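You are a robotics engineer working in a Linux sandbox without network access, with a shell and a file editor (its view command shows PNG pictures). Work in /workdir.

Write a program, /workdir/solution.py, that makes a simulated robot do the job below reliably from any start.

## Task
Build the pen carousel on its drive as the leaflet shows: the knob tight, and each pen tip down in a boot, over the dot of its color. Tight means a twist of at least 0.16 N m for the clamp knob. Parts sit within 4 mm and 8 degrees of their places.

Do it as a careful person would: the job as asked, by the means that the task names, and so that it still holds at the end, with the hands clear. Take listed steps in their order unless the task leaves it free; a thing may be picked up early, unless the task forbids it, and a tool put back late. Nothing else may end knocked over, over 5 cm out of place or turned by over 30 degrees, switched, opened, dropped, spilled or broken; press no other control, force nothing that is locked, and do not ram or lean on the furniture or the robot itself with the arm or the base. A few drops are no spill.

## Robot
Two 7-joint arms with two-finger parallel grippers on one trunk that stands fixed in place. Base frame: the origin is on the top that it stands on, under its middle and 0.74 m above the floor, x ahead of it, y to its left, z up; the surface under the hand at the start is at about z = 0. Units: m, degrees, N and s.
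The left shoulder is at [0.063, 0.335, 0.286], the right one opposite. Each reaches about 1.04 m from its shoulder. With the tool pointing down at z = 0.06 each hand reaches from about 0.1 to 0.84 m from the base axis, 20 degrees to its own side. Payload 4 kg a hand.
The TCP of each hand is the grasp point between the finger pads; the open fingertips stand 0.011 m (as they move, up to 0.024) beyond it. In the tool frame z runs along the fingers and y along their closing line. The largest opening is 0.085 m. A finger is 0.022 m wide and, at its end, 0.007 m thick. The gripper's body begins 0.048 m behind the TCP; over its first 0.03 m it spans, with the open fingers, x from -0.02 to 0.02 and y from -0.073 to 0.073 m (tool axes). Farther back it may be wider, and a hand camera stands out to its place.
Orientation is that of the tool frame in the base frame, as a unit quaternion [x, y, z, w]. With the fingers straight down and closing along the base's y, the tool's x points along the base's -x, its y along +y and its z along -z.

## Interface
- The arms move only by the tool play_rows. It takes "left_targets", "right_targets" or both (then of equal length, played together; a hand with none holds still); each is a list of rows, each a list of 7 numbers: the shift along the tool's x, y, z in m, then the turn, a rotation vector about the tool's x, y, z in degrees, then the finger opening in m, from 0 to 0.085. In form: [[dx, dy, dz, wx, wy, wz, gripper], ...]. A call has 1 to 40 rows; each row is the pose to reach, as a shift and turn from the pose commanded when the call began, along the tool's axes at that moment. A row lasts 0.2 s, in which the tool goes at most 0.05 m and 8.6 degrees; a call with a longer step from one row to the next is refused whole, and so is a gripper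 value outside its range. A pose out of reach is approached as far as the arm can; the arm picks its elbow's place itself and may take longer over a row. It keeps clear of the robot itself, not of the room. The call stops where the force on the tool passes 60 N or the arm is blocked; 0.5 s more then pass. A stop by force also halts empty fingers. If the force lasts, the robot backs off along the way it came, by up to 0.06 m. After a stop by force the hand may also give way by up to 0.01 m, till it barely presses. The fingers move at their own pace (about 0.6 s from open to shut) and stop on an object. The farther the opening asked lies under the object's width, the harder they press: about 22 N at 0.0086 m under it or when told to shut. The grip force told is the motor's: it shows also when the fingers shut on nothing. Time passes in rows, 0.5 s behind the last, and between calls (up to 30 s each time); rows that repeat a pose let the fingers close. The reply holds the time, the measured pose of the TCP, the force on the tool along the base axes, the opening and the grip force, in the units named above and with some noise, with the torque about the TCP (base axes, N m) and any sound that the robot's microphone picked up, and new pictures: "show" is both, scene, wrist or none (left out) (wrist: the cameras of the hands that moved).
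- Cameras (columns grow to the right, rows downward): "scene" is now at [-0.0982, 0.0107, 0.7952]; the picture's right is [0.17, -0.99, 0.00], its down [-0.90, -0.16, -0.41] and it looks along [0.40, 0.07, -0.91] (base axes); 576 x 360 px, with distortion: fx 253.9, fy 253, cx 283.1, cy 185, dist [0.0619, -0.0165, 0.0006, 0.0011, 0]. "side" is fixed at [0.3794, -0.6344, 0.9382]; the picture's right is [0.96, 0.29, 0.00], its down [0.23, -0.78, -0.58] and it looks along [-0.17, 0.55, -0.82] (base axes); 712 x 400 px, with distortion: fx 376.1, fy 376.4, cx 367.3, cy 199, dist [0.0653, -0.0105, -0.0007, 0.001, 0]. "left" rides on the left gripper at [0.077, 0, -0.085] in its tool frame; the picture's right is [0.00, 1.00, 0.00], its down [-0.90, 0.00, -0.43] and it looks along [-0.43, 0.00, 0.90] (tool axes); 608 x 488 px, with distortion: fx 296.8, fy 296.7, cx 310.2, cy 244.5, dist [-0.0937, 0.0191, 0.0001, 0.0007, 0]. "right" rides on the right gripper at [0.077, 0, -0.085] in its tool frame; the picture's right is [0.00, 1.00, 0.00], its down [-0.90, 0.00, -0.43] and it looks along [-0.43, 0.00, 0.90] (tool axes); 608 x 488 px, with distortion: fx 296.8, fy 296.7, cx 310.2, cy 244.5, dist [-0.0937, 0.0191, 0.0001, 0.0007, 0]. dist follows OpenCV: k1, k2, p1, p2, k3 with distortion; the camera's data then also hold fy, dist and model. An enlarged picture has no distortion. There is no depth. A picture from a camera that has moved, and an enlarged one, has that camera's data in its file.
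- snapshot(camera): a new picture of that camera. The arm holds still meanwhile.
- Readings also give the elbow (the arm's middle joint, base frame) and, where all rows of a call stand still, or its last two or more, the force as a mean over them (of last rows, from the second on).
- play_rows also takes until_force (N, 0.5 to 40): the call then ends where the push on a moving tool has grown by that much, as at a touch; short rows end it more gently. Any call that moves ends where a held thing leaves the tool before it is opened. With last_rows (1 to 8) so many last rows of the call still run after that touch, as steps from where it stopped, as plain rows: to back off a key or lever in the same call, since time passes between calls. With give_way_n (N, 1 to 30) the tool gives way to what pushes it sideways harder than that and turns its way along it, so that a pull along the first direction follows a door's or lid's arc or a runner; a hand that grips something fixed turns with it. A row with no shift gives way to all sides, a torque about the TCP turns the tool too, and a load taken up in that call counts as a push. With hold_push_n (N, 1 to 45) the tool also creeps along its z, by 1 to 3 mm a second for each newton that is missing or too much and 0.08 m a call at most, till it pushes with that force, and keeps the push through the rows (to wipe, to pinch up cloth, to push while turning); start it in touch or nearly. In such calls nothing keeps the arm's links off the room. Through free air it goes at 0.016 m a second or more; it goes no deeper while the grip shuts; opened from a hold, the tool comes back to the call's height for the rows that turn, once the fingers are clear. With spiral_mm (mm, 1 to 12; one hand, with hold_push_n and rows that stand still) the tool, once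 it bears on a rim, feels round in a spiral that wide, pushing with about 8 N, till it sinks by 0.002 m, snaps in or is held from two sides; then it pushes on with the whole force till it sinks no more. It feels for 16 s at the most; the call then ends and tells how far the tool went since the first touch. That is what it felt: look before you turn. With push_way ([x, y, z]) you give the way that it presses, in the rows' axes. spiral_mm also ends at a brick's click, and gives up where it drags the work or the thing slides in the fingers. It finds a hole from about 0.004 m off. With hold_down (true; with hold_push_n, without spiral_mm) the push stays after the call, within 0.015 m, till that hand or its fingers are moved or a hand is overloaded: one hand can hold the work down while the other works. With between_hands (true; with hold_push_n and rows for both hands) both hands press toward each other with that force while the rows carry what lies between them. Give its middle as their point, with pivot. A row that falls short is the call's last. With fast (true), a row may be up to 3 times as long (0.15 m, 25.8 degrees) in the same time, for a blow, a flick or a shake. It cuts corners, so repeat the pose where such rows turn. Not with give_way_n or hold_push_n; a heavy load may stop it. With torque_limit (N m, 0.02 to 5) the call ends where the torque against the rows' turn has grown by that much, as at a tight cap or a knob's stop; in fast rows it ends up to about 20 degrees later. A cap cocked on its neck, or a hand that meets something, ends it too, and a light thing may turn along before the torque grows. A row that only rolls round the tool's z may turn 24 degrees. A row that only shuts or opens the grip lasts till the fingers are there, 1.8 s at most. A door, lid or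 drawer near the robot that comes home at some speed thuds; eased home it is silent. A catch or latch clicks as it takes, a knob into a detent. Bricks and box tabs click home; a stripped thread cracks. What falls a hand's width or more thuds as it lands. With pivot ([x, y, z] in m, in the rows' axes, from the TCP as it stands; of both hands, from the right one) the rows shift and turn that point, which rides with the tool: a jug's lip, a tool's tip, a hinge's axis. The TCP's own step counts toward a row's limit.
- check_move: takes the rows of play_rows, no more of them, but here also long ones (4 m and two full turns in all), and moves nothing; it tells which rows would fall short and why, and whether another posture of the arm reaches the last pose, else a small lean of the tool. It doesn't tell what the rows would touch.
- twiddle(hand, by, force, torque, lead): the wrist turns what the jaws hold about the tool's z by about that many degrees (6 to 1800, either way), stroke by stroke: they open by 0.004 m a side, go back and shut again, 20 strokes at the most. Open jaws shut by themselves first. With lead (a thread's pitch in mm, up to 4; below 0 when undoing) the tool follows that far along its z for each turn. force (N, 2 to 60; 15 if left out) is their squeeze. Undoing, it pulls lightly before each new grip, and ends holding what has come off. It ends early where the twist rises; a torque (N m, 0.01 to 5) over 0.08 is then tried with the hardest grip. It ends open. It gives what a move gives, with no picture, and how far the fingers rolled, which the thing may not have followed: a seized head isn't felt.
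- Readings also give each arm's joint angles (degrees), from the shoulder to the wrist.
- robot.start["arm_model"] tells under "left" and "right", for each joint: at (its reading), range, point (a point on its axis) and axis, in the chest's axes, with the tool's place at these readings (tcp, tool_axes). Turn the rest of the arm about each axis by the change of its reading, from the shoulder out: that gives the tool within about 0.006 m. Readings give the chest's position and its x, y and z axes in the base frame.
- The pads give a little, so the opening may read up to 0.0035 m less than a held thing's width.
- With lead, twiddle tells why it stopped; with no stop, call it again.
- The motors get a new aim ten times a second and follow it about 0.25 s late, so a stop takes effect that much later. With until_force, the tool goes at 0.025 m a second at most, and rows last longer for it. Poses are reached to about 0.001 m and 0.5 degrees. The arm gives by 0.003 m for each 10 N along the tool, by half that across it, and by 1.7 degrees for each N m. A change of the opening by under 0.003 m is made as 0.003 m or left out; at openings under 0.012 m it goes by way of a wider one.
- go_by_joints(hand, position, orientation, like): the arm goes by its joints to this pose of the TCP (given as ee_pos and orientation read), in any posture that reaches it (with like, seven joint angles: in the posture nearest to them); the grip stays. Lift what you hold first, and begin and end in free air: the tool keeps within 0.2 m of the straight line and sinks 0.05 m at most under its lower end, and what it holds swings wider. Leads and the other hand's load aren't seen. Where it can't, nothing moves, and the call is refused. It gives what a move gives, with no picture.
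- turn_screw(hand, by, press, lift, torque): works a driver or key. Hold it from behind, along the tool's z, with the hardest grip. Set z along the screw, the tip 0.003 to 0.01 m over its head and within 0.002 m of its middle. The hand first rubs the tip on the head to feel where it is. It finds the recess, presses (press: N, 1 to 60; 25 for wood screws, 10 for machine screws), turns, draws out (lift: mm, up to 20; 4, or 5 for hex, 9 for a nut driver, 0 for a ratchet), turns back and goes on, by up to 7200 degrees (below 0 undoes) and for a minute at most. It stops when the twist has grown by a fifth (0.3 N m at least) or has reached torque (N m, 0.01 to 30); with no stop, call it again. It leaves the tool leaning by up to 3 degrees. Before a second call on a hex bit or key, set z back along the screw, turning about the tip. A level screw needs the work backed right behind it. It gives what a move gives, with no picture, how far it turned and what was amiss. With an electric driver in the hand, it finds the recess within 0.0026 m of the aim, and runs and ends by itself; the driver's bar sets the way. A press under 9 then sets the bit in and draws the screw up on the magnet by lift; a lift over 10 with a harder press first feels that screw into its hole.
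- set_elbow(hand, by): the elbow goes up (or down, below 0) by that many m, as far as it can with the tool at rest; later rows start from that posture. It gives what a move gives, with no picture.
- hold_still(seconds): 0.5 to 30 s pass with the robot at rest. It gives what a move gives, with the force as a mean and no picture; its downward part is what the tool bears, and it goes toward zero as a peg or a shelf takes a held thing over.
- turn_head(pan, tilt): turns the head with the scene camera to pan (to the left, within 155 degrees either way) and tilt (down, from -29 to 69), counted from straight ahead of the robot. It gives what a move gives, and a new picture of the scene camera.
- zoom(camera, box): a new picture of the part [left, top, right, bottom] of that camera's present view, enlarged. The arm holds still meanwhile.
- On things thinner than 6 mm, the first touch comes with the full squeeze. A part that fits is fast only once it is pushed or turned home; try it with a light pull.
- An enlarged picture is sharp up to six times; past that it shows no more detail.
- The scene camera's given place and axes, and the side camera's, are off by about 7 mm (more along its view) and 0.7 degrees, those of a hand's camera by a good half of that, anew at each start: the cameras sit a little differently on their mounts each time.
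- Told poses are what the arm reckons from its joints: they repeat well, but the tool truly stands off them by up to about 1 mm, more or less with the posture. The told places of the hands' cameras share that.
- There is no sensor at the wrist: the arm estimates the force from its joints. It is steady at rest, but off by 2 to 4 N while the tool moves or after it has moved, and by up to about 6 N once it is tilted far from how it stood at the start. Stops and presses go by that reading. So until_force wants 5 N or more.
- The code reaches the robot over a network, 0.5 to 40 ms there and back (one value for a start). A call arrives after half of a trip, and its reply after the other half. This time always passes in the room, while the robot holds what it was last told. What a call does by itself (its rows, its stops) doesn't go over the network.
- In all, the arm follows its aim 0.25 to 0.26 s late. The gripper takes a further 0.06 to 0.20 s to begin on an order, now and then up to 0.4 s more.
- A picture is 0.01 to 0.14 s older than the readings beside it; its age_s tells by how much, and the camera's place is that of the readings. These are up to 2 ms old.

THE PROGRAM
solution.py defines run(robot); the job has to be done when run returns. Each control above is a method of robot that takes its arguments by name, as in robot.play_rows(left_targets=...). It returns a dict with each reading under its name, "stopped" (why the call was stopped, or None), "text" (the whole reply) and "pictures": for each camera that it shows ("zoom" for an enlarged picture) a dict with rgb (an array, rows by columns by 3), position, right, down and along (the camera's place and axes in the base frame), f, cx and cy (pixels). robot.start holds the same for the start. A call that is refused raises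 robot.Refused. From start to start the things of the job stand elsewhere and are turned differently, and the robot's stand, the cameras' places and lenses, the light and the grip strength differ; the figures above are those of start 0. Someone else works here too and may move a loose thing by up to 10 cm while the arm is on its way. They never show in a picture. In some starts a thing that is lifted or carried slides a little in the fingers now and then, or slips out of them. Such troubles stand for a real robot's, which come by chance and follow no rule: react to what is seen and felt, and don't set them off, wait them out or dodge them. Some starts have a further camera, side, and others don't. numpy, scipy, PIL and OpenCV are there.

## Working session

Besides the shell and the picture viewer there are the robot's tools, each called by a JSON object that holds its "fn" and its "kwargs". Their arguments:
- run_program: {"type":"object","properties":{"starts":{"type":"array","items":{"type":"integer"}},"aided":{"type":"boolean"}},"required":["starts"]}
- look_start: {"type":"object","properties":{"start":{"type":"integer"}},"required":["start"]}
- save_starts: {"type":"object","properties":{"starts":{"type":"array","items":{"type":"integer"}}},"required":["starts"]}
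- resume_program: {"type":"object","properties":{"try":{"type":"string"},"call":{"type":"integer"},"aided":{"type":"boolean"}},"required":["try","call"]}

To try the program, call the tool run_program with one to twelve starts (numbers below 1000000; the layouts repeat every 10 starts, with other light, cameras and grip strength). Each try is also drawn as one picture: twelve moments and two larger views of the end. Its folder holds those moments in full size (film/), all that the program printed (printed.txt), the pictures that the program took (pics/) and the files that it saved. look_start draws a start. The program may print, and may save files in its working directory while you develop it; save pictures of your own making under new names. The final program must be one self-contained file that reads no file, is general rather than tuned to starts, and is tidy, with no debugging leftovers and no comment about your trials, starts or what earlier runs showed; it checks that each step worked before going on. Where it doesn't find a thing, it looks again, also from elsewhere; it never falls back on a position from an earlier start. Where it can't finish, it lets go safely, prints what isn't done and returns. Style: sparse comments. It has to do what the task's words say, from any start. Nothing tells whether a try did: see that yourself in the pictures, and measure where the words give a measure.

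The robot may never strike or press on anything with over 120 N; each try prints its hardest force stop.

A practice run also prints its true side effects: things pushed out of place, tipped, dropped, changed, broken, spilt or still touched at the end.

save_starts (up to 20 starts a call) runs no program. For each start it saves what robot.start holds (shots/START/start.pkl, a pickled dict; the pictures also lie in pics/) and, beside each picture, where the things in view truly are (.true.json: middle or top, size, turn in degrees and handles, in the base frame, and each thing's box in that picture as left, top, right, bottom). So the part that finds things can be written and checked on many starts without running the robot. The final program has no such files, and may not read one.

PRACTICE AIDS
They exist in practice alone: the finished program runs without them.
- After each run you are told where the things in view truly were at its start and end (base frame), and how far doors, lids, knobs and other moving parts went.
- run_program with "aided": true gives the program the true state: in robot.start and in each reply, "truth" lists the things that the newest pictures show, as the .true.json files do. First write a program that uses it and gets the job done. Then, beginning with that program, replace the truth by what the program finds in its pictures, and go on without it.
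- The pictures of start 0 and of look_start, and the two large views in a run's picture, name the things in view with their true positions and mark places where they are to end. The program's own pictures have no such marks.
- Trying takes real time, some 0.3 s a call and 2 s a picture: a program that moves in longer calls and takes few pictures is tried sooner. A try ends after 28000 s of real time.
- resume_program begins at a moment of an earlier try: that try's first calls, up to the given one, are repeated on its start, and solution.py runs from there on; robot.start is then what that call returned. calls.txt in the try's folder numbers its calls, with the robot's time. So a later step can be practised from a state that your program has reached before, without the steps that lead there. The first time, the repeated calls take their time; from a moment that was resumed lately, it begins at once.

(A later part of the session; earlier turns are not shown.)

```bash
cd /workdir && cat src/f_survey.py
```

```text
RACK_TOP, RACK_HALF, WOOD = 0.034, (0.0897, 0.0422), np.array([0.66, -0.75, 0, 0])


def find_rack(views):
    """The wooden rack as a block, or None."""
    points = GRID + RACK_TOP * UP
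    shown = sum(view.at(np.ones(view.size[::-1], np.float32), points) for view in views)
    wood = (sum(view.at(view.maps.wood, points) for view in views) / np.maximum(shown, 1)).astype(np.float32)
    offsets, best = patch(0, 0.12, CELL), (0.5, None)
    for yaw in range(0, 180, 5):
        beyond = outside(block((0, 0), 0, 0, RACK_HALF, yaw), offsets)
        inner, outer = beyond <= 0, (beyond > 0.004) & (beyond < 0.02)
        score = cv2.filter2D(wood, -1, (inner / inner.sum() - 2 * outer / outer.sum()).astype(np.float32))
        if score.max() > best[0]:
            best = score.max(), (points[np.unravel_index(score.argmax(), score.shape)], rot("z", yaw))
    if best[1] is None:
        return None
    centre, frame = best[1]
    corners = np.array([[1, 1, 0], [-1, 1, 0], [-1, -1, 0], [1, -1, 0], [1, 1, 0]]) * [*RACK_HALF, 0] @ frame.T + centre
    border = np.vstack([np.linspace(a, b, 42)[1:-1] for a, b in zip(corners, corners[1:])])
    ways = np.repeat(unit(np.diff(corners, axis=0)), 40, 0)
    view = min(views, key=lambda v: np.abs(v.pixel(border) - v.size / 2).max() + 1000 * apart(v.place, centre))
    p, axes, _ = fit_edges([(view, view.cover())], lambda _, p, axes: (p + border @ axes.T, ways @ axes.T),
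                           np.eye(3)[:2], [UP], centre, (0.006, 0.004, 0.002))
    return block(p + axes @ centre, RACK_TOP, 0, RACK_HALF, bearing((axes @ frame)[:, 0]))


def tabs(centre, way, reach):
    """The low tabs, with their screws, that hold a fixture down."""
    places = [at_height(centre, 0) + side * reach * heading(way) for side in (-1, 1)]
    return [b for p in places for b in (block(p, 0.003, 0, (0.011, 0.011), way), block(p, 0.006, 0.0045))]


def hull(prism):
    return np.vstack([rim(prism, z) for z in np.linspace(0, min(prism[6], 0.3), 4)])


def trade_dots(pens):
    """Shares out these pens' dots anew where their colours clearly call for it; True if any pen got another."""
    dots = [pen.dot for pen in pens]
    cost = np.array([pen.unlike[dots] for pen in pens]) - 0.08 * np.eye(len(pens))
    print("   colour", dots, np.diag(cost).round(2) + 0.08)  # DEV
    trades = [(pens[i], dots[j]) for i, j in zip(*linear_sum_assignment(cost)) if i != j]
    for pen, dot in trades:
        pen.dot, pen.fitted = dot, False
    return bool(trades)


class Lookout:
    """Keeps the room's account up to date from the hands' cameras."""

    def __init__(self, robot):
        self.robot, self.room = robot, Room()
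        self.arms = left, right = [Arm(robot, name, self.room) for name in ("left", "right")]
        left.other, right.other = right, left
        mast_and_back = block((-0.3, 0), 0.9, 0.05, (0.3, 0))
        self.room.posts = [block(arm.shoulder, 0.33, 0.048) for arm in self.arms] + [mast_and_back]
        self.drive = self.flats = None
        self.busy, self.dead_ends = left, 0

    def loose(self):
        return [part for part in self.room.parts if not part.fitted]

    def loose_pens(self):
        return [part for part in self.loose() if part.kind == "pen"]

    def park(self, arm):
        place = np.array([0.36, 0.33 if arm.side > 0 else -0.45, 0.4])
        if np.linalg.norm(arm.p - place) > 0.01:
            if not arm.go_to(place, tool_axes([0])):
                raise Trouble("the %s arm can't get out of the way" % arm.name)
            arm.at_rest = arm.bulk()

    def use(self, arm):
        self.busy = arm.other
        self.park(arm.other)
        self.busy = arm

    def sweep(self, arm, shift):
        """Pictures of the arm's half of the table."""
        self.use(arm)
        views = []
        for turn, y in enumerate((0.32, 0.08) if arm.side > 0 else (-0.42, -0.15)):
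            for x, tilt in ((0.43, 0), (0.29, 0), (0.17, 10))[::1 - 2 * turn]:
                if arm.go_to([x + shift, y - shift * arm.side, 0.34], tool_axes([0], tilt)):
                    views.append(arm.zoom([124, 0, 484, 290]))
        return views

    def survey(self):
        views = []
        for arm in self.arms[::-1]:
            for shift in (0, 0.04, -0.04):
                own = self.sweep(arm, shift)
                if self.learn_drive(arm, own):
                    break
            else:
                raise Trouble("the drive's dots don't show")
            views += own
        self.map_room(views)

    def learn_drive(self, arm, views):
        """Looks at the drive from three sides; False if it doesn't show well."""
        score, rough = max((spot_drive(view) for view in views), key=lambda spot: spot[0], default=(0, None))
        rough = rough if self.drive is None else self.drive
        if score < 0.35 and self.drive is None:
            return False
        from_drive = np.linalg.norm(GRID[..., :2] - rough[:2], axis=-1)
        self.room.to_unknown = np.maximum(self.room.to_unknown, 0.21 - from_drive)
        self.room.fixtures = [block(rough, 0.105, 0.02)]
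        close = []
        for spin, z in ((-100, 0.16), (0, 0.19), (100, 0.17)):
            frames = tool_axes(bearing(rough[:3] - arm.shoulder) + spin * arm.side + np.array([-10, 10]))
            if arm.go_to(at_height(rough, z) - 0.03 * frames[..., 0], frames):
                close.append(arm.look(rough[:3], 0.1))
        return self.adjust(arm, views, close, rough)

    def adjust(self, arm, views, close, rough):
        """Sets the arm's camera mount and colours, and its offset from the arm that saw the drive first."""
        drive, mount, dots, error = calibrate(views + close, rough)
        print("cal", arm.name, drive, mount, len(dots), round(error, 2))  # DEV
        if len(dots) < 18 or error > 0.6 or len({dot[0] for dot in dots}) < 8:
            return False
        self.drive = drive if self.drive is None else self.drive
        arm.mount, arm.offset, arm.palette = mount, drive[:3] - self.drive[:3], Palette(views, dots)
        arm.p = arm.p - arm.offset
        for view in views:
            view.place, view.palette = view.place - arm.offset, arm.palette
        return True

    def map_room(self, views):
        """Enters the fixtures, the free ground and the parts."""
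        room, drive = self.room, self.drive
        round_plate = at_height(drive, 0) + 0.09 * heading(drive[3] + 45 * np.arange(8) + np.array([[-4], [0], [4]]))
        bare = np.max([view.at(view.maps.mat, round_plate) for view in views], 0).sum(0)
        self.flats = drive[3] + 45 * np.argmax(bare[:4] + bare[4:])
        room.fixtures = [block(drive, DRIVE_TOP, 0.005, (0.0735, 0.0735), self.flats),
                         block(drive, 0.09, 0, (0.006, 0.006), self.flats), block(drive, 0.102, 0.003)]
        room.fixtures += tabs(drive, self.flats + 90, 0.0895)
        room.rack = find_rack(views)
        if room.rack:
            room.fixtures += [room.rack] + tabs(room.rack, room.rack[2], 0.1005)
        found = pick_out([part for view in views for part in self.candidates(view)])
        free = sum(view.at(view.maps.mat, GRID) > 0.6 for view in views) > 0
        for prism in room.fixtures + [b for part in found if part.score > 0.72 for b in part.blocks()]:
            free |= outside(prism, GRID) < 0.02
        free = ndimage.binary_opening(free, iterations=2)
        room.wall = max(0.5, float(np.median(np.where(free, GRID[..., 1], 0).max(1)[100:150])) - 0.02)
        free |= GRID[..., 0] < 0.12
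        labels, _ = ndimage.label(~free)
        free |= np.bincount(labels.ravel())[labels] * CELL ** 2 < 0.003
        room.enter_ground(free, drive)
        self.take_stock(found)

    def sight(self, view, skip=None):
        """A view with its cover by all known things but one."""
        solids = [hull(prism) for prism in self.room.posts]
        solids += [rim(b, z) for b in self.room.fixtures for z in np.arange(b[6], min(b[6], 0.025) - 1e-6, -0.004)]
        return view, view.cover(solids + [s for part in self.room.parts if part is not skip for s in part.solids()])

    def detect(self, sight, kinds=SHAPES):
        return detect(*sight, self.room.posts + [b for b in self.room.fixtures if b[6] > 0.02], kinds)

    def candidates(self, view):
        sight = self.sight(view)
        parts = [refine([sight], part) for part in self.detect(sight)]
        for part in parts:
            part.score = (part.score + part.support) / 2 + 0.01 * math.log(view.focal / view.depth(part.p) / 1000)
            if part.kind == "pen":
                part.unlike = unlike_dots([sight], part)
        return parts

    def take_stock(self, found):
        """Keeps the likeliest of these parts, as many as the kit has, and gives each pen its dot."""
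        found = sorted((part for part in found if part.score > 0.55 and self.room.free_radius(part.middle) > 0.008),
                       key=lambda part: -part.score)
        for kind in TINTS:
            self.room.parts += [part for part in found if part.kind == kind][:8 if kind == "boot" else 1]
        pens = [part for part in found if part.kind == "pen"]
        cost = np.reshape([np.minimum(pen.unlike, 1.5) - 3 * pen.score for pen in pens], (-1, 8))
        for i, dot in zip(*linear_sum_assignment(cost)):
            if pens[i].unlike[dot] < 1.2:
                pens[i].dot = int(dot)
                self.room.parts.append(pens[i])

    def track(self, views, part):
        """Corrects a loose part's place from close views; False if it doesn't lie there like that."""
        def merit(fit):
            pitch = max(abs(fit.axes[2, 2]) - max(abs(part.axes[2, 2]), 0.15) - 0.03, 0)
            shift = max(apart(fit.middle, part.middle) - 0.008, 0)
            return fit.support - 0.1 * (fit.axes[:, 2] @ part.axes[:, 2] < 0) - pitch - 5 * shift

        sights = [self.sight(view, part) for view in views]
        found = refine(sights, part)
        first = merit(found)  # DEV
        if merit(found) < 0.85:
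            guesses = [part.moved(0.005 * way, np.eye(3)) for way in ROUND[::8]] + self.detect(sights[0], [part.kind])
            fits = [refine(sights, guess) for guess in guesses if apart(guess.middle, part.middle) < 0.02]
            found = max([found] + fits, key=merit)
        print("   track", part.kind, (found.middle - part.middle) * 1000, "%.2f" % first, round(merit(found), 2), "flipped" * bool(found.axes[:, 2] @ part.axes[:, 2] < 0), "open %.2f" % openness(sights, found) * (part.kind == "boot"))  # DEV
        if merit(found) < 0.62 or (part.kind == "boot" and abs(found.axes[2, 2]) > 0.9 and openness(sights, found) < 0):
            return False
        part.p, part.axes = found.p, found.axes
        return True

    def likeness(self, view, part):
        """How far each pixel has the part's colour, where no known thing of that colour explains it."""
        room, dots = self.room, tint_of(chroma(60 * view.palette.dots), view.palette.dots.mean(1))
        own, *tints = [dots[p.dot] if p.kind == "pen" else TINTS[p.kind] for p in [part] + room.parts]
        things = [(tint, other.solids()) for tint, other in zip(tints, room.parts)]
        things += [(tint, [place + DOT_RADIUS * ROUND]) for tint, place in zip(dots, dot_places(self.drive))]
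        things += [(TINTS["guide"], [hull(prism) for prism in room.fixtures if prism is not room.rack])]
        things += [(tint, [hull(room.rack)]) for tint in (TINTS["knob"], WOOD) if room.rack]
        alike = [s for tint, solids in things if tint @ own > 0.6 for s in solids]
        known = view.cover([hull(prism) for prism in room.posts] + alike)
        known = ndimage.maximum_filter(known, int(view.focal / 100) | 3) > -1
        coloured = ndimage.binary_fill_holes((view.maps.tint @ own > 0.75) & ~known)
        return np.where(known, UNSURE, coloured).astype(np.float32)

    def spots(self, views, part):
        """Where the views show unexplained patches of the part's colour and size."""
        spots = []
        for view in views:
            coloured = (self.likeness(view, part) > 0.5).astype(np.uint8)
            patches = cv2.morphologyEx(coloured, cv2.MORPH_OPEN, np.ones((4, 4)))
            _, _, sizes, middles = cv2.connectedComponentsWithStats(patches)
            for area, spot in zip(sizes[1:, cv2.CC_STAT_AREA], view.ground(middles[1:], 0.01)):
                share = area * (view.depth(spot) / view.focal / part.radius) ** 2 / math.pi
                spots += [spot] if 0.25 < share < 5 and self.room.free_radius(spot) > 0.004 else []
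        return spots

    def overview(self, place):
        for arm in (self.busy, self.busy.other):
            self.use(arm)
            frames = tool_axes(bearing(place - arm.shoulder) + np.arange(-135, 136, 45))
            if arm.go_to(at_height(place, 0.28), frames):
                return [arm.zoom([124, 0, 484, 290])]
        return []

    def circle(self, spot):
        """Close views of a spot from three sides, or from two if no more can be reached."""
        frames = tool_axes(np.arange(0, 360, 20)[:, None], np.array([15, 0, -20, -45])).reshape(-1, 3, 3)
        places = spot - 0.16 * frames[..., 2]
        rays = unit(places + frames @ LENS - spot)
        lines = spot + rays[:, None] * np.linspace(0.02, 0.2, 10)[:, None]
        barred = (self.room.gaps(np.dstack([lines, 0 * lines[..., 0]])) <= 0).mean(1)
        novelty, views = np.minimum(0.4 + np.linalg.norm(rays[:, :2], axis=1), 0.9), []
        for arm in (self.busy, self.busy.other):
            self.use(arm)
            while len(views) < 3:
                new = novelty > 0.35
                if not arm.go_to(places[new], frames[new], 3 * (novelty - barred)[new]):
                    break
                views.append(arm.look(spot, 0.075))
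                novelty = np.minimum(novelty, np.linalg.norm(rays - unit(views[-1].place - spot), axis=1))
            if len(views) > 1:
                return views
        return []

    def hunt(self, part, spot):
        """Enters the part if it lies near the spot, in whatever way."""
        sights = [self.sight(view) for view in self.circle(spot)]
        print("hunt", part.kind, part.dot, spot, len(sights))  # DEV
        guesses = [guess for sight in sights[:2] for guess in self.detect(sight, [part.kind])]
        found = sights and locate(sights, [self.likeness(view, part) for view, _ in sights], part, spot, guesses)
        if found:
            found.dot = part.dot
            self.room.parts.append(found)
        return bool(found)

    def find(self, kind, dot, place):
        """Looks for a missing part round a place, on the drive and all over the mat; False if it shows nowhere."""
        part, tried = Part(kind, place, np.eye(3), dot), []
        shift = (0.0, 0.04, -0.04)[self.dead_ends % 3]
        for arm in (None, self.busy, self.busy.other):
            spots = self.spots(self.sweep(arm, shift) if arm else self.overview(place), part)
            spots = sorted(spots, key=lambda spot: apart(spot, place))
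            on_drive = [at_height(self.drive, 0.04)] * (apart(place, self.drive) < 0.15)
            for spot in spots[:3] + on_drive + spots[3:8] * bool(arm):
                if all(apart(spot, other) > 0.025 for other in tried):
                    tried.append(spot)
                    if self.hunt(part, spot):
                        return True
        self.dead_ends += 1
        return False
```

```bash
cd /workdir && cat src/h_job.py
```

```text
# The pens of the leaflet's last two steps, as their dots' colours relative to the mat.
PEN_STEPS = [
    {"orange": (2.9, 0.93, 0.14), "purple": (0.8, 0.21, 1.66), "blue": (0.11, 0.5, 2.0), "green": (0.17, 1.16, 0.4)},
    {"yellow": (3.3, 2.6, 0.48), "brown": (0.74, 0.3, 0.14), "red": (2.1, 0.24, 0.22), "black": (0.17, 0.2, 0.24)}]
KNOB_DOWN, KNOB_TORQUE, TIGHT = 0.09, 0.3, 0.2


class Builder(Planner):
    def __init__(self, robot):
        super().__init__(robot)
        self.steps = [[Seat("wheel", None)], [Seat("boot", dot) for dot in range(8)]]
        self.steps += [[Seat(kind, None)] for kind in ("sleeve", "guide", "knob")]
        self.names, self.lost, self.tight = {}, [], False

    def add_pen_steps(self):
        names = [name for step in PEN_STEPS for name in step]
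        colours = [colour for step in PEN_STEPS for colour in step.values()]
        dots = linear_sum_assignment([mismatch(colour, self.busy.palette.dots) for colour in colours])[1]
        pens = [Seat("pen", int(dot)) for dot in dots]
        self.names = {seat: name + " pen" for seat, name in zip(pens, names)}
        self.steps += [pens[:4], pens[4:]]

    def name(self, thing):
        return self.names.get((thing.kind, thing.dot), thing.kind)

    def empty(self, seats):
        filled = [(part.kind, part.dot) for part in self.room.parts if part.fitted]
        return [seat for seat in seats if seat not in filled]

    def matching(self, seat):
        return [part for part in self.loose()
                if part.kind == seat.kind and (part.kind != "pen" or part.dot == seat.dot)]

    def sits(self, part, seat):
        seated = self.seated(seat)
        off = part.along(part.height) - seated.along(part.height)
        return math.hypot(*off[:2]) < 0.003 and abs(off[2]) < 0.002 and part.axes[2, 2] > 0.992

    def lose(self, part):
        self.room.parts.remove(part)
        self.lost.append((part.kind, part.dot, part.middle))

    def choose(self, seats):
        """A plan, and its seat if any: for what has fallen onto the drive, the handiest part, or one in its way."""
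        seats = seats[:1] if seats[0].kind == "boot" else seats
        pairs = [(part, seat) for seat in seats for part in self.matching(seat)]
        strays = [part for part in self.loose() if apart(part.middle, self.drive) < 0.07]
        if strays:
            pairs = [(part, dict(pairs).get(part) if len(strays) == 1 else None) for part in strays]
        if not pairs:
            self.lost.append((*seats[0], self.drive[:3]))
            raise Trouble("the %s isn't in sight" % self.name(seats[0]))
        plans = []
        for part, seat in sorted(pairs, key=lambda pair: -pair[0].p[1] * self.busy.side):
            plan = self.plan_for(part, seat, self.arms)
            plans += [(plan, seat)] if plan else []
            if plan and plan.cost < 2.5:
                break
        if not plans:
            return self.plan_room(pairs[0][0], seats[0].kind if strays else None), None
        plan, seat = min(plans, key=lambda pair: pair[0].cost)
        for other in self.loose() if plan.cost > 7.5 else []:
            easier = 0 < apart(other.middle, plan.part.middle) < 0.03 and self.plan_for(other, None, self.arms)
            if easier and easier.cost < plan.cost - 4.5:
                return easier, None
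        return plan, seat

    def plan_room(self, stuck, kind):
        """A plan to take away a neighbour of a part, loose or of that kind."""
        for part in sorted(self.room.parts, key=lambda part: apart(part.middle, stuck.middle)):
            if 0 < apart(part.middle, stuck.middle) < 0.07 and (not part.fitted or part.kind == kind):
                plan = self.plan_for(part, None, self.arms)
                if plan:
                    return plan
        self.lose(stuck)
        self.dead_ends += 1
        raise Trouble("the fingers have no room at the " + self.name(stuck))

    def come_near(self, plan):
        """Goes to where the grip begins; gives the view from there, after one from above if that one is flat."""
        arm, middle, views = plan.arm, plan.part.middle, []
        back, radius = -BACK_OFF * plan.axes[:, 2], 0.07 if plan.part.large else 0.05
        self.use(arm)
        if unit(plan.p + back + plan.axes @ LENS - middle)[2] < 0.7:
            frames = tool_axes(bearing(plan.axes[:, 0]) + np.arange(-90, 91, 30), -15)
            views += [arm.look(middle, radius)] if arm.go_to(middle - 0.14 * frames[..., 2], frames) else []
        arm.reach(plan, back, plan.q[0])
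        return views + [arm.look(middle, radius)]

    def approach(self, plan, seat):
        """Goes near the part and looks at it; gives the plan for the part as it lies now."""
        part = plan.part
        for attempt in range(5):
            arm, views = plan.arm, self.come_near(plan)
            if not self.track(views, part):
                self.lose(part)
                raise Trouble("the %s isn't where it was" % self.name(part))
            if part.kind == "pen" and not part.fitted:
                part.unlike = unlike_dots([self.sight(views[0], part)], part)
                if trade_dots(self.loose_pens()):
                    raise Trouble("a pen has another colour than it seemed")
            for other in self.loose():
                if other is not part and apart(other.middle, part.middle) < 0.04:
                    self.track(views, other)
            plan = self.plan_for(part, seat, [arm]) or self.plan_for(part, seat, [arm.other])
            if not plan:
                break
            if plan.arm is arm and np.abs(plan.q[0] - arm.q).max() < 12:
                return plan
            if plan.arm is arm and attempt > 1:
                arm.reach(plan, -BACK_OFF * plan.axes[:, 2], plan.q[0])
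                return plan
        raise Trouble("there is no good grip on the " + self.name(part))

    def descend(self, plan):
        """Goes to a plan's pose from straight above it."""
        arm = plan.arm
        arm.move(plan.p + 0.035 * UP, plan.axes, opening=plan.opening)
        if arm.stopped or arm.lower(plan.p) > 0.0025 or apart(arm.p, plan.p) > 0.003:
            arm.shun(plan)
            raise Trouble("the fingers didn't get down to the " + self.name(plan.part))

    def nudge(self, plan):
        arm, pen, before = plan.arm, plan.part, plan.part.middle
        print("nudge", pen.dot, arm.name, "cost %.1f" % plan.cost, pen.middle, plan.width, plan.stroke, plan.p, round(math.degrees(math.asin(plan.axes[2, 0]))))  # DEV
        arm.grip(0)
        self.descend(plan)
        rolling = np.linalg.norm(plan.stroke) > 1.9 * plan.width
        start = plan.p - 0.002 * rolling * UP
        arm.move(start)
        arm.move(start + plan.stroke, step=0.003, until_force=15)
        pen.p += (0.8 if rolling else 1) * plan.width * unit(plan.stroke)
        arm.move(arm.aim[0] + 0.035 * UP, step=0.012)
        arm.move(plan.p - BACK_OFF * plan.axes[:, 2], opening=0.03)
        if not self.track([arm.look(pen.middle, 0.05)], pen):
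            self.lose(pen)
        elif apart(pen.middle, before) < 0.002:
            arm.shun(plan)

    def way_out(self, part):
        """The level shift that draws a part out from under the rack."""
        rack, points = self.room.rack, np.vstack(part.solids())
        if not rack or part.middle[2] > RACK_TOP or outside(rack, points).min() > 0:
            return np.zeros(3)
        centre, way = at_height(rack, 0), heading(rack[2] + 90)
        way = way * np.sign((part.middle - centre) @ way)
        return way * min(RACK_HALF[1] + 0.004 - ((points - centre) @ way).min(), 0.05)

    def take(self, plan):
        arm, part = plan.arm, plan.part
        print("take", part.kind, part.dot, arm.name, "cost %.1f" % plan.cost, part.middle, plan.width, plan.opening, round(math.degrees(math.asin(plan.axes[2, 0]))))  # DEV
        self.descend(plan)
        arm.grip(max(plan.width - 0.008, 0))
        if arm.stopped or arm.squeeze < 2 or not arm.opening + 0.0015 < arm.width < plan.width + 0.006:
            arm.shun(plan)
            raise Trouble("the fingers didn't get the " + self.name(part))
        self.room.parts.remove(part)
        arm.load = part.within(arm.p, arm.axes)
        arm.load.fitted = False
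        if abs(arm.load.axes[1, 2]) < 0.5:
            arm.load.p[1] -= arm.load.along(FITS[part.kind].hold)[1]
        out = self.way_out(part)
        for shift, step in [(out + 0.002 * UP, 0.008)] * bool(out.any()) + [(out + CARRY * UP, 0.015)]:
            arm.move(plan.p + shift, step=step)
            arm.check_load()

    def look_at_load(self, arm):
        """Corrects how the load sits in the fingers; False if it has slid too far to tell."""
        part = arm.load.moved(arm.p, arm.axes)
        if part.kind == "boot":
            part.shape = part.shape * [1, 1, 1, 0.88, 1, 0.88]
        view = arm.look(part.middle, 0.06 if part.large else 0.035)
        sights, ray, closing = [(view, view.cover())], unit(part.middle - view.place), arm.axes[:, 1]
        across = np.cross(closing, ray)
        turns = [part.axes[:, 2]] * part.large + [ray] * (part.kind == "pen")
        found = fit_part(sights, part, [closing, across], turns)
        pitched = fit_part(sights, found, [closing, across], [closing] + turns, reaches=(0.002, 0.001, 0.0007, 0.0005))
        print("   load", part.kind, arm.axes.T @ (found.middle - part.middle) * 1000, "%.2f" % found.support, Rotation.from_matrix(part.axes @ pitched.axes.T).as_rotvec(degrees=True) @ arm.axes, "%.2f" % pitched.support)  # DEV
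        if part.kind == "pen":
            whole = fit_part(sights, pitched, np.eye(3), [closing, ray], reaches=(0.001, 0.0007, 0.0005, 0.0005))
            print("      pen", arm.axes.T @ (whole.middle - part.middle) * 1000, Rotation.from_matrix(part.axes @ whole.axes.T).as_rotvec(degrees=True) @ arm.axes, "%.2f" % whole.support)  # DEV
            found = whole if whole.support > 0.78 else found
            steady = found.support > 0.5
        else:
            slid = (found.middle - part.middle) @ across
            steady = found.support > 0.3 and abs(slid) < 0.0015 and pitched.axes[:, 2] @ part.axes[:, 2] > 0.992
            found.p -= slid * across
        if steady:
            found.shape = arm.load.shape
            arm.load = found.within(arm.p, arm.axes)
        return steady

    def look_at_carrier(self, arm):
        """Corrects the pose of the wheel or guide, which have some play on the spindle."""
        carrier = self.carrier()
        if carrier:
            view = arm.look(carrier.middle, 0.065)
            centred = Part(carrier.kind, at_height(self.drive, carrier.p[2]), carrier.axes)
            found = fit_part([self.sight(view, carrier)], centred, view.across(carrier.middle), [UP],
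                             reaches=(0.0025, 0.001, 0.0007))
            play = wrap(bearing(found.axes[:, 0]) - self.flats, 45)
            print("   carrier", (found.p - centred.p) * 1000, "%.1f %.2f" % (play, found.support))  # DEV
            if found.support > 0.5 and apart(found.p, self.drive) < 0.0025 and abs(play) < 4:
                carrier.p, carrier.axes = at_height(found.p, carrier.p[2]), found.axes

    def deliver(self, arm, seat, width):
        """Puts the load into its seat; False if it doesn't go in as it is held."""
        plan, misses = self.placing(arm, arm.load, seat, width, arm.q), 0
        for attempt in range(5):
            if not plan or misses > 1:
                break
            if attempt == 0 or np.abs(plan.q[2] - arm.q).max() > 12:
                arm.reach(plan, (HOVER - plan.part.p[2]) * UP, plan.q[2])
            if not self.look_at_load(arm):
                break
            self.look_at_carrier(arm)
            plan = self.placing(arm, arm.load, seat, width, arm.q)
            if not plan or np.abs(plan.q[2] - arm.q).max() > 12:
                continue
            above = plan.p + (HOVER - plan.part.p[2]) * UP
            arm.move(above, plan.axes)
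            arm.check_load()
            rise = plan.part.p[2] - FITS[seat.kind].seat
            fall = rise + arm.lower(plan.p)
            if seat.kind == "boot" and FITS["boot"].fall <= fall < 0.01 and arm.squeeze > 2:
                print("   feel", "%.1f" % (fall * 1000), (arm.p - plan.p) * 1000)  # DEV
                fall = rise + arm.feel_in(plan.p)
            print("   seat", seat, "fall %.1f" % (fall * 1000), "cost %.1f" % plan.cost, (arm.p - plan.p) * 1000)  # DEV
            if arm.squeeze < 2:
                raise Trouble("the %s slipped out" % self.name(seat))
            if fall < FITS[seat.kind].fall:
                self.release(plan)
                self.confirm(arm, plan.part)
                return True
            misses += 1
            arm.move(above, step=0.015)
            arm.check_load()
        return False

    def release(self, plan):
        arm = plan.arm
        arm.grip(plan.opening)
        arm.load = None
        self.room.parts.append(plan.part)
        arm.move(arm.aim[0] + 0.035 * UP, step=0.015)
        arm.move(plan.p - BACK_OFF * plan.axes[:, 2])

    def confirm(self, arm, part):
        """Counts a part that was just let go as fitted, if it shows in its seat."""
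        part.p[2] = FITS[part.kind].seat
        view = arm.look(part.middle, 0.07 if part.large else 0.035)
        found = fit_part([self.sight(view, part)], part, view.across(part.middle), [UP] * part.large,
                         reaches=(0.003, 0.0015, 0.0007))
        print("   confirm", part.kind, (found.middle - part.middle) * 1000, round(found.support, 2))  # DEV
        if found.support < 0.55 or np.linalg.norm(found.middle - part.middle) > 0.002:
            self.lose(part)
            raise Trouble("the %s doesn't seem to sit right" % self.name(part))
        part.p, part.axes, part.fitted = at_height(found.p, part.p[2]), found.axes, True

    def review(self, kind):
        """Looks at the carousel from all sides; False if a part of that kind doesn't sit in its own seat."""
        views, good = self.circle(at_height(self.drive, 0.05)), True
        parts = [part for part in self.room.parts if part.kind == kind and part.fitted]
        for part in parts:
            sights = [self.sight(view, part) for view in views]
            found, part.unlike = fit_part(sights, part, np.eye(3)), unlike_dots(sights, part)
            print("   review", kind, part.dot, (found.middle - self.seated(Seat(kind, part.dot)).middle) * 1000, round(found.support, 2))  # DEV
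            if found.support < 0.5 or not self.sits(found, Seat(kind, part.dot)):
                self.lose(part)
                good = False
        return good and not (kind == "pen" and trade_dots(parts))

    def set_down(self, arm, seat):
        plan = self.laying(arm, arm.load, seat, arm.width)
        if not plan:
            raise Trouble("there is no free spot for the " + self.name(arm.load))
        print("lay", plan.part.middle, "cost %.1f" % plan.cost)  # DEV
        arm.reach(plan, CARRY * UP, plan.q[2])
        arm.lower(plan.p)
        self.release(plan)
        self.laid[seat] += 1
        plan.part.p[2] -= np.vstack(plan.part.solids())[:, 2].min()

    def tighten(self):
        """Screws the knob down, with the arm whose elbow has room to swing."""
        arm, knob = self.arms[1], next(part for part in self.room.parts if part.kind == "knob")
        self.use(arm)
        p = knob.along(0.011 + fingertip(0.03))
        arm.grip(0.042)
        if not arm.go_to(p + 0.04 * UP, tool_axes(bearing(p - arm.shoulder) + np.array([30, 60]))):
            raise Trouble("the knob is out of reach")
        if arm.lower(p) > 0.002:
            raise Trouble("the fingers met something at the knob")
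        stops = 0
        for _ in range(8):
            stops += arm.twist(KNOB_TORQUE) > TIGHT
            if stops == 2:
                break
        arm.move(arm.p + 0.05 * UP, opening=0.042)
        knob.p[2] = KNOB_DOWN
        found = fit_part([self.sight(view, knob) for view in self.circle(at_height(self.drive, 0.08))], knob, np.eye(3))
        print("   knob", found.p, round(found.support, 2), stops)  # DEV
        self.tight = stops == 2 and found.support > 0.45 and abs(found.p[2] - KNOB_DOWN) < 0.002
        if not self.tight:
            knob.p[2] = (KNOB_DOWN + FITS["knob"].seat) / 2
            raise Trouble("the knob isn't down and tight")

    def free_hand(self):
        """After a setback: lifts the hand clear, and puts down what it still holds."""
        arm = self.busy
        if arm.load is None or arm.squeeze < 2 or arm.width < 0.001:
            if arm.load is not None:
                self.lost.append((arm.load.kind, arm.load.dot, arm.load.moved(arm.p, arm.axes).middle))
            arm.load = None
            if arm.squeeze > 1 or arm.opening < 0.012:
                arm.grip(arm.width + 0.006)
        if arm.p[2] < 0.15:
            arm.move(at_height(arm.p, 0.16), step=0.02)
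        if arm.load is not None:
            arm.check_load()
            self.set_down(arm, None)

    def advance(self, step):
        """One try to get on with a step; True once it is done and checked."""
        while self.lost:
            self.find(*self.lost[0])
            del self.lost[0]
        for seat in self.empty(step):
            for part in self.matching(seat):
                if self.sits(part, seat):
                    part.fitted, part.dot = True, seat.dot
        if self.empty(step):
            plan, seat = self.choose(self.empty(step))
            plan = self.approach(plan, seat)
            if plan.stroke is not None:
                self.nudge(plan)
                return False
            self.take(plan)
            if not (seat and self.deliver(plan.arm, seat, plan.width)):
                self.set_down(plan.arm, seat)
            return False
        if step[0].kind == "knob":
            self.tighten()
        return len(step) == 1 or self.review(step[0].kind)

    def carry_out(self, step):
        trouble = None
        for _ in range(14 + 6 * len(step)):
            if trouble and self.dead_ends > 7:
                break
            try:
                if trouble:
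                    self.free_hand()
                trouble = None
                if self.advance(step):
                    return
            except Exception as setback:
                print("TROUBLE", setback if isinstance(setback, Trouble) else __import__("traceback").format_exc()[-600:].replace(";", ","))  # DEV
                trouble = setback
        raise trouble or Trouble("the %s doesn't go in" % step[0].kind)

    def build(self):
        for arm in self.arms:
            self.park(arm)
        self.survey()
        self.add_pen_steps()
        for step in self.steps:
            lacking = [seat for i, seat in enumerate(step) if len(self.matching(seat)) <= i * (seat.kind == "boot")]
            self.lost += [(*seat, self.drive[:3]) for seat in lacking]
        for step in self.steps[:-1] + [self.steps[-2] + self.steps[-1]]:
            self.carry_out(step)

    def withdraw(self):
        """Puts down what is still held, and takes the hand away."""
        for _ in range(3):
            with contextlib.suppress(Trouble):
                self.free_hand()
                self.park(self.busy)
                return
        arm = self.busy
        if arm.load is not None:
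            arm.lower(at_height(arm.p, 0.02))
            arm.grip(arm.width + 0.01)
            arm.move(arm.p + 0.12 * UP)

    def undone(self):
        """What is still to do, in words."""
        left = ["fit the " + self.name(seat) for step in self.steps for seat in self.empty(step)]
        left += ["tighten the knob"] * (not self.tight) + ["fit the pens"] * (not self.names)
        return ", ".join(task + " (%d times)" % count * (count > 1) for task, count in Counter(left).items())


def run(robot):
    job = Builder(robot)
    try:
        job.build()
        print("Done: the carousel is built and the knob is tight.")
    except Exception as trouble:
        print("Not done (%s). Left to do: %s." % (trouble, job.undone() or "a last check"))
    job.withdraw()
```

```bash
cd /workdir && cat src/g_plan.py
```

```text
Seat = namedtuple("Seat", "kind dot")
Plan = namedtuple("Plan", "cost arm part p axes q width opening stroke", defaults=[None])
# A part's width where it is held, the fingertips' height on it, its seat's height, and from how high it may fall in.
Fit = namedtuple("Fit", "width hold seat fall")
FITS = {"wheel": Fit(0.028, 0.011, 0.029, 0.003), "boot": Fit(0.016, 0.011, 0.0335, 0.0022),
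        "sleeve": Fit(0.025, 0.006, 0.053, 0.025), "guide": Fit(0.028, 0.009, 0.07, 0.003),
        "knob": Fit(0.0292, 0.013, 0.0975, 0.0025), "pen": Fit(0.012, 0.044, 0.042, 0.014)}
# Lean toward the cap, the fingertips' distance from the nib, greatest sideways lean and drawback for a lying pen.
PEN_HOLDS = [(57, 0.0405, 16, 0), (45, 0.0435, 16, 0.1), (35, 0.047, 16, 0.4), (20, 0.048, 16, 0.2),
             (0, 0.0485, 24, 0.2), (-20, 0.052, 24, 0.6), (-35, 0.055, 16, 0.8), (0, 0.058, 24, 0.8),
             (25, COLLAR, 0, 0.1), (0, COLLAR, 24, 0), (-25, COLLAR, 0, 0.1),
             (35, 0.015, 16, 0.8), (20, 0.0175, 24, 0.6), (0, 0.021, 24, 0.1), (-20, 0.0215, 8, 0.1),
             (-40, 0.024, 8, 0.2), (-57, 0.028, 16, 0.3), (20, 0.011, 24, 1), (0, 0.011, 24, 0.8)]
# Lean toward the top, and drawback, for any other part that lies on its side.
TOPPLED_HOLDS = [(45, 0), (35, 0.2), (55, 0.2), (20, 2), (0, 2), (-30, 2.2)]
BACK_OFF, CARRY, HOVER = 0.085, 0.07, 0.125


def tip_height(tilt, roll=0, opening=0.0):
    """The middle of the fingertips over the ground, with their lowest corner just clear of it."""
    return 0.0015 + np.sin(np.radians(np.abs([tilt, roll]))) @ [0.011, opening / 2 + 0.005]


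def standing_holds(part):
    fit, inverted = FITS[part.kind], part.axes[2, 2] < 0
    stand = part.flipped() if inverted else part
    leans = [(-45, 0), (45, 0)] if inverted else [(tilt, 0) for tilt in (0, -15, 15, -30, 30)]
    for tilt, aside in leans + [(0, aside) for aside in (-0.008, -0.005, 0.005, 0.008)]:
        tip = stand.along(max(part.height / 2 if inverted and tilt else fit.hold, tip_height(tilt)))
        drawback = abs(tilt) / 25 + (200 * aside) ** 2 + 2.5 * (inverted and not tilt)
        for axes in stand.axes @ tool_axes(np.arange(0, 360, 15), tilt):
            yield tip + aside * axes[:, 0], axes, fit.width, drawback


def lying_holds(part):
    fit, way = FITS[part.kind], bearing(part.axes[:, 2])
    lowest = max(np.vstack(part.solids())[:, 2].min(), 0)
    toppled = [(lean, 0.62 * part.height, 16 * (lean == 0), drawback) for lean, drawback in TOPPLED_HOLDS]
    for lean, distance, most_roll, drawback in PEN_HOLDS if part.kind == "pen" else toppled:
        on_axis, width = part.along(distance), 2 * part.radius if distance == COLLAR else fit.width
        ground = max(lowest, on_axis[2] - part.radius - 0.003)
        tip = at_height(on_axis, ground + max(tip_height(lean), part.radius - 0.007))
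        centre = at_height(on_axis, min(on_axis[2], part.middle[2]))
        for turn, tilt in ((180, -lean), (0, lean)):
            yield tip, tool_axes(way + turn, tilt), width, drawback + 0.2 * (not turn)
            for roll in range(-most_roll, most_roll + 1, 8):
                depth = min(centre[2] - ground - tip_height(lean, roll, width), 0.0025)
                yield (centre + depth * tool_axes(way + turn, 0, roll)[:, 2], tool_axes(way + turn, tilt, roll), width,
                       drawback + 1 + abs(roll) / 12 + abs(lean) / 60)
    by_the_ends = tool_axes(way + np.array([[-90], [90]]), np.arange(-45, 46, 15)).reshape(-1, 3, 3)
    for axes in by_the_ends if part.kind != "pen" else []:
        for depth, aside in itertools.product((0.003, -0.002), (0, -0.005, 0.005)):
            tip = part.middle + depth * axes[:, 2] + aside * axes[:, 0]
            yield tip, axes, part.height, 3 + abs(axes[2, 0]) + 60 * (abs(aside) - depth)


def holds(part):
    """Ways to take a resting part: the middle of the fingertips, tool axes, width and drawback."""
    return list(standing_holds(part) if abs(part.axes[2, 2]) > 0.77 else lying_holds(part))


def strokes(pen, way, length):
    """Ways to push a lying pen with the shut fingers, or to roll it under them: TCP, tool axes, stroke and drawback."""
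    rear = pen.middle - way * ((pen.middle - np.vstack(pen.solids())) @ way).max()
    leans = [(tilt, 0) for tilt in range(-45, 46, 15)] + [(0, roll) for roll in (-35, -20, 20, 35)]
    for spin, (tilt, roll) in itertools.product(range(0, 360, 90), leans):
        axes = tool_axes(bearing(way) + spin, tilt, roll)
        for rise, aside in itertools.product((0.0005, 0.005), (0, -0.004, 0.004, -0.009, 0.009)):
            p = at_height(rear, tip_height(tilt, roll) + rise) + aside * np.cross(UP, way) - fingertip(0) * axes[:, 2]
            balls = posed(hand_balls(0), p, axes)
            low = balls[balls[:, 2] < 0.014]
            lead = ((low[:, :3] - rear) @ way + low[:, 3]).max()
            drawback = abs(tilt) / 45 + abs(roll) / 25 + 100 * rise + (150 * aside) ** 2
            yield p - (lead + 0.003) * way, axes, (length + 0.003) * way, drawback
        rolls = tilt == roll == spin % 180 == 0 and abs(way @ pen.axes[:, 2]) < 0.5 and length < 0.017
        for aside in (0, -0.003, 0.003) if rolls else []:
            p = pen.middle + (pen.radius + fingertip(0)) * UP + aside * axes[:, 1] + (0.0085 - length) * way
            yield p, axes, 2 * length * way, 0.7 + 100 * abs(aside)


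class Planner(Lookout):
    """Chooses arms, grips and postures."""

    def __init__(self, robot):
        super().__init__(robot)
        self.laid = Counter()

    def carrier(self):
        """The wheel or guide that went onto the spindle last."""
        return next((part for part in self.room.parts[::-1] if part.fitted and part.large), None)

    def seated(self, seat, spin=0.0, rise=0.0):
        carrier = self.carrier()
        centre = carrier.p if carrier else self.drive[:3]
        if seat.dot is not None:
            play = wrap(bearing(carrier.axes[:, 0]) - self.flats, 45)
            centre = centre + 0.042 * heading(self.drive[3] + play + 45 * seat.dot)
        return Part(seat.kind, at_height(centre, FITS[seat.kind].seat + rise), rot("z", self.flats + spin), seat.dot)

    def rate(self, arm, p, axes, opening, rise, skip=()):
        """The cost of working at each of these poses, and the postures backed off from it, at it and risen."""
        back = p - BACK_OFF * axes[..., 2]
        path = np.stack([back, p, p + rise * UP, (back + p + 0.035 * UP) / 2], 1)
        balls = posed(hand_balls(opening), path[:, [0, 1, 3]], axes[:, None])
        gap = self.room.gaps(balls, skip).min((1, 2))
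        lowest = (balls[:, 1, :, 2] - balls[:, 1, :, 3] * np.where(balls[:, 1, :, 3] > 0.01, 1.2, 0.7)).min(1)
        cost, q = np.full(len(p), np.inf), np.zeros((len(p), 3, 7))
        free = np.flatnonzero((gap > 0.001) & (lowest > 0))
        if len(free):
            q[free], merit = arm.posture(path[free, :3], axes[free, None])
            cramped = 2.5 * np.maximum(1 - gap[free] / 0.008, 0) ** 2 + 0.3 * np.maximum(1 - gap[free] / 0.02, 0)
            across = 4 * np.maximum(-arm.side * p[free, 1] - 0.12, 0)
            cost[free] = np.where(merit > 0, cramped + across + 1.5 * (1 - merit) ** 2, np.inf)
        for failed in arm.failed:
            same = (np.linalg.norm(p - failed.p, axis=1) < 0.006) & (axes[..., 2] @ failed.axes[:, 2] > 0.98)
            cost += 1.5 * same + 0.5 * (np.abs(q[:, 1] - failed.q[1]).max(1) < 25)
        return cost, q

    def grips(self, part, arms, skip):
        """Plans to take a part, the cheapest first."""
        options, plans = holds(part), []
        for width in {option[2] for option in options}:
            tips, axes, _, drawback = map(np.array, zip(*(option for option in options if option[2] == width)))
            p = tips - fingertip(width) * axes[..., 2]
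            for arm in arms:
                for room, risk in ((0.012, 0), (0.007, 0.25), (0.004, 0.7)):
                    cost, q = self.rate(arm, p, axes, width + room, CARRY, skip)
                    cost += drawback + risk + np.abs(q[:, 0] - arm.q).max(1) / 200 + 0.2 * (arm is not self.busy)
                    plans += [Plan(cost[i], arm, part, p[i], axes[i], q[i], width, width + room)
                              for i in np.flatnonzero(np.isfinite(cost))]
        return sorted(plans, key=lambda plan: plan.cost)

    def placing(self, arm, load, seat, width, q_now, skip=()):
        """The cheapest plan to seat a part that lies like load in the tool frame, or None."""
        targets = [self.seated(seat, spin, min(FITS[seat.kind].fall / 4, 0.003))
                   for spin in np.arange(0, 360, 90 if load.large else 15)]
        axes = np.array([target.axes @ load.axes.T for target in targets])
        if axes[0, 2, 2] > -0.5 or abs(axes[0, 2, 1]) > 0.3:
            return None
        p = targets[0].p - axes @ load.p
        cost, q = self.rate(arm, p, axes, width + 0.005, HOVER - targets[0].p[2], skip)
        cost += np.abs(q[:, 2] - q_now).max(1) / 200
        i = cost.argmin()
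        plan = Plan(cost[i], arm, targets[i], p[i], axes[i], q[i], width, width + 0.005)
        return plan if np.isfinite(plan.cost) else None

    def plan_grip(self, part, seat, arms, detour):
        """The best grip, counting the way into the seat or else a detour by the mat; None if there is none."""
        best = None
        for plan in self.grips(part, arms, [part]):
            if best and plan.cost > best.cost - 0.2:
                break
            load = part.within(plan.p, plan.axes)
            onward = seat and self.placing(plan.arm, load, seat, plan.width, plan.q[2], [part])
            cost = plan.cost + (onward.cost if onward else detour * bool(seat))
            if not best or cost < best.cost:
                best = plan._replace(cost=cost)
        return best

    def plan_stroke(self, pen, moved, way, length, arms):
        """The best stroke on a pen, once it has been moved like that; it may brush other pens aside."""
        p, axes, stroke, drawback = map(np.array, zip(*strokes(moved, way, length)))
        plans = []
        for arm in arms:
            cost, q = self.rate(arm, p, axes, 0, CARRY, [pen])
            cost += self.rate(arm, p + stroke, axes, 0, 0, self.loose_pens())[0] / 2
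            cost += drawback + np.abs(q[:, 0] - arm.q).max(1) / 200
            i = cost.argmin()
            if np.isfinite(cost[i]):
                plans.append(Plan(cost[i], arm, pen, p[i], axes[i], q[i], length, 0, stroke[i]))
        return min(plans, key=lambda plan: plan.cost, default=None)

    def plan_nudge(self, pen, arms):
        """The first of the fewest strokes that make a lying pen easier to grip; None if there is no need or no way."""
        def hardship(part):
            return min([plan.cost for plan in self.grips(part, self.arms, [pen])] + [20])

        def blocked(part):
            balls = part.balls()
            return (self.room.gaps(balls, pens) < least).any() or self.room.gaps(balls, [pen]).min() < -0.003

        if pen.kind != "pen" or abs(pen.axes[2, 2]) > 0.4 or (now := hardship(pen)) < 4:
            return None
        pens, ways = self.loose_pens(), heading(bearing(pen.axes[:, 2]) + np.array([90, -90, 180]))
        least = np.minimum(self.room.gaps(pen.balls(), pens), 0.002) - 0.001
        depth, lengths = (2, (5, 10, 15, 25)) if now < 20 else (5, (4, 6.5, 9, 11.5, 15, 20, 25, 30))
        front, seen = [(pen, None, 1)], [pen.p]
        for _ in range(depth):
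            reached = []
            for (start, first, spent), way in itertools.product(front, ways):
                for length in np.array(lengths) / 1000:
                    moved = start.moved(length * way, np.eye(3))
                    if blocked(moved):
                        break
                    new = all(apart(moved.p, p) > 0.002 for p in seen)
                    if new and (plan := self.plan_stroke(pen, start, way, length, arms)):
                        seen.append(moved.p)
                        reached.append((moved, first or plan, spent + plan.cost / 4 + 20 * length))
            cost, first = min(((hardship(moved) + spent, first) for moved, first, spent in reached),
                              key=lambda pair: pair[0], default=(now, None))
            if cost < now:
                return first._replace(cost=cost)
            front = reached[::1 + len(reached) // 20]
        return None

    def plan_for(self, part, seat, arms):
        detour, nudge = 4 + 3 * self.laid[seat], self.plan_nudge(part, arms)
        if nudge:
            return nudge._replace(cost=nudge.cost + detour * bool(seat))
        return self.plan_grip(part, seat, arms, detour)

    def free_spots(self, arm):
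        """Spots of the mat that lie well apart, the roomiest and handiest first."""
        spots = patch(np.array([0.33, 0, 0.02]), 0.48, 0.03).reshape(-1, 3)
        spots = spots[np.abs(spots[:, 0] - 0.33) < 0.2]
        room = self.room.gaps(np.column_stack([spots, np.full(len(spots), 0.05)])) + 0.05
        stretch = np.abs(np.linalg.norm(spots - arm.shoulder, axis=1) - 0.48)
        effort = np.linalg.norm(spots - arm.p, axis=1) / 2 + stretch - 8 * room
        chosen = []
        for i in np.argsort(effort):
            if room[i] > 0.03 and all(apart(spots[i], other) > 0.08 for other in chosen):
                chosen.append(spots[i])
        return chosen

    def laying(self, arm, load, seat, width):
        """A plan to put the load on a free spot of the mat, so that it can be taken well from there; or None."""
        tilts = np.arange(-60, 61)
        rise = (tool_axes(0, tilts) @ load.axes[:, 2])[:, 2]
        stands = load.kind != "pen" and rise.max() > 0.99
        tilt = tilts[rise.argmax() if stands else (np.abs(rise) + np.abs(tilts) / 300).argmin()]
        frames, hand = tool_axes(np.arange(0, 360, 30), tilt), hand_balls(width + 0.008)
        height = max(0.0007 - (np.vstack(load.solids()) @ frames[0, 2]).min(),
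                     (1.25 * hand[:, 3] - hand[:, :3] @ frames[0, 2]).max())
        best, enough = None, 3.0
        for spot in self.free_spots(arm):
            p = (spot - frames @ load.middle) * [1, 1, 0] + height * UP
            cost, q = self.rate(arm, p, frames, width + 0.008, CARRY)
            cost += np.abs(q[:, 2] - arm.q).max(1) / 200
            for i in np.argsort(cost)[:np.isfinite(cost).sum()]:
                laid = load.moved(p[i], frames[i])
                again = self.plan_grip(laid, seat, self.arms, 12)
                total = cost[i] + (again.cost if again else 15)
                if not best or total < best.cost:
                    best = Plan(total, arm, laid, p[i], frames[i], q[i], width, width + 0.008)
                enough += 0.1
                if best.cost < enough:
                    return best
        return best
```

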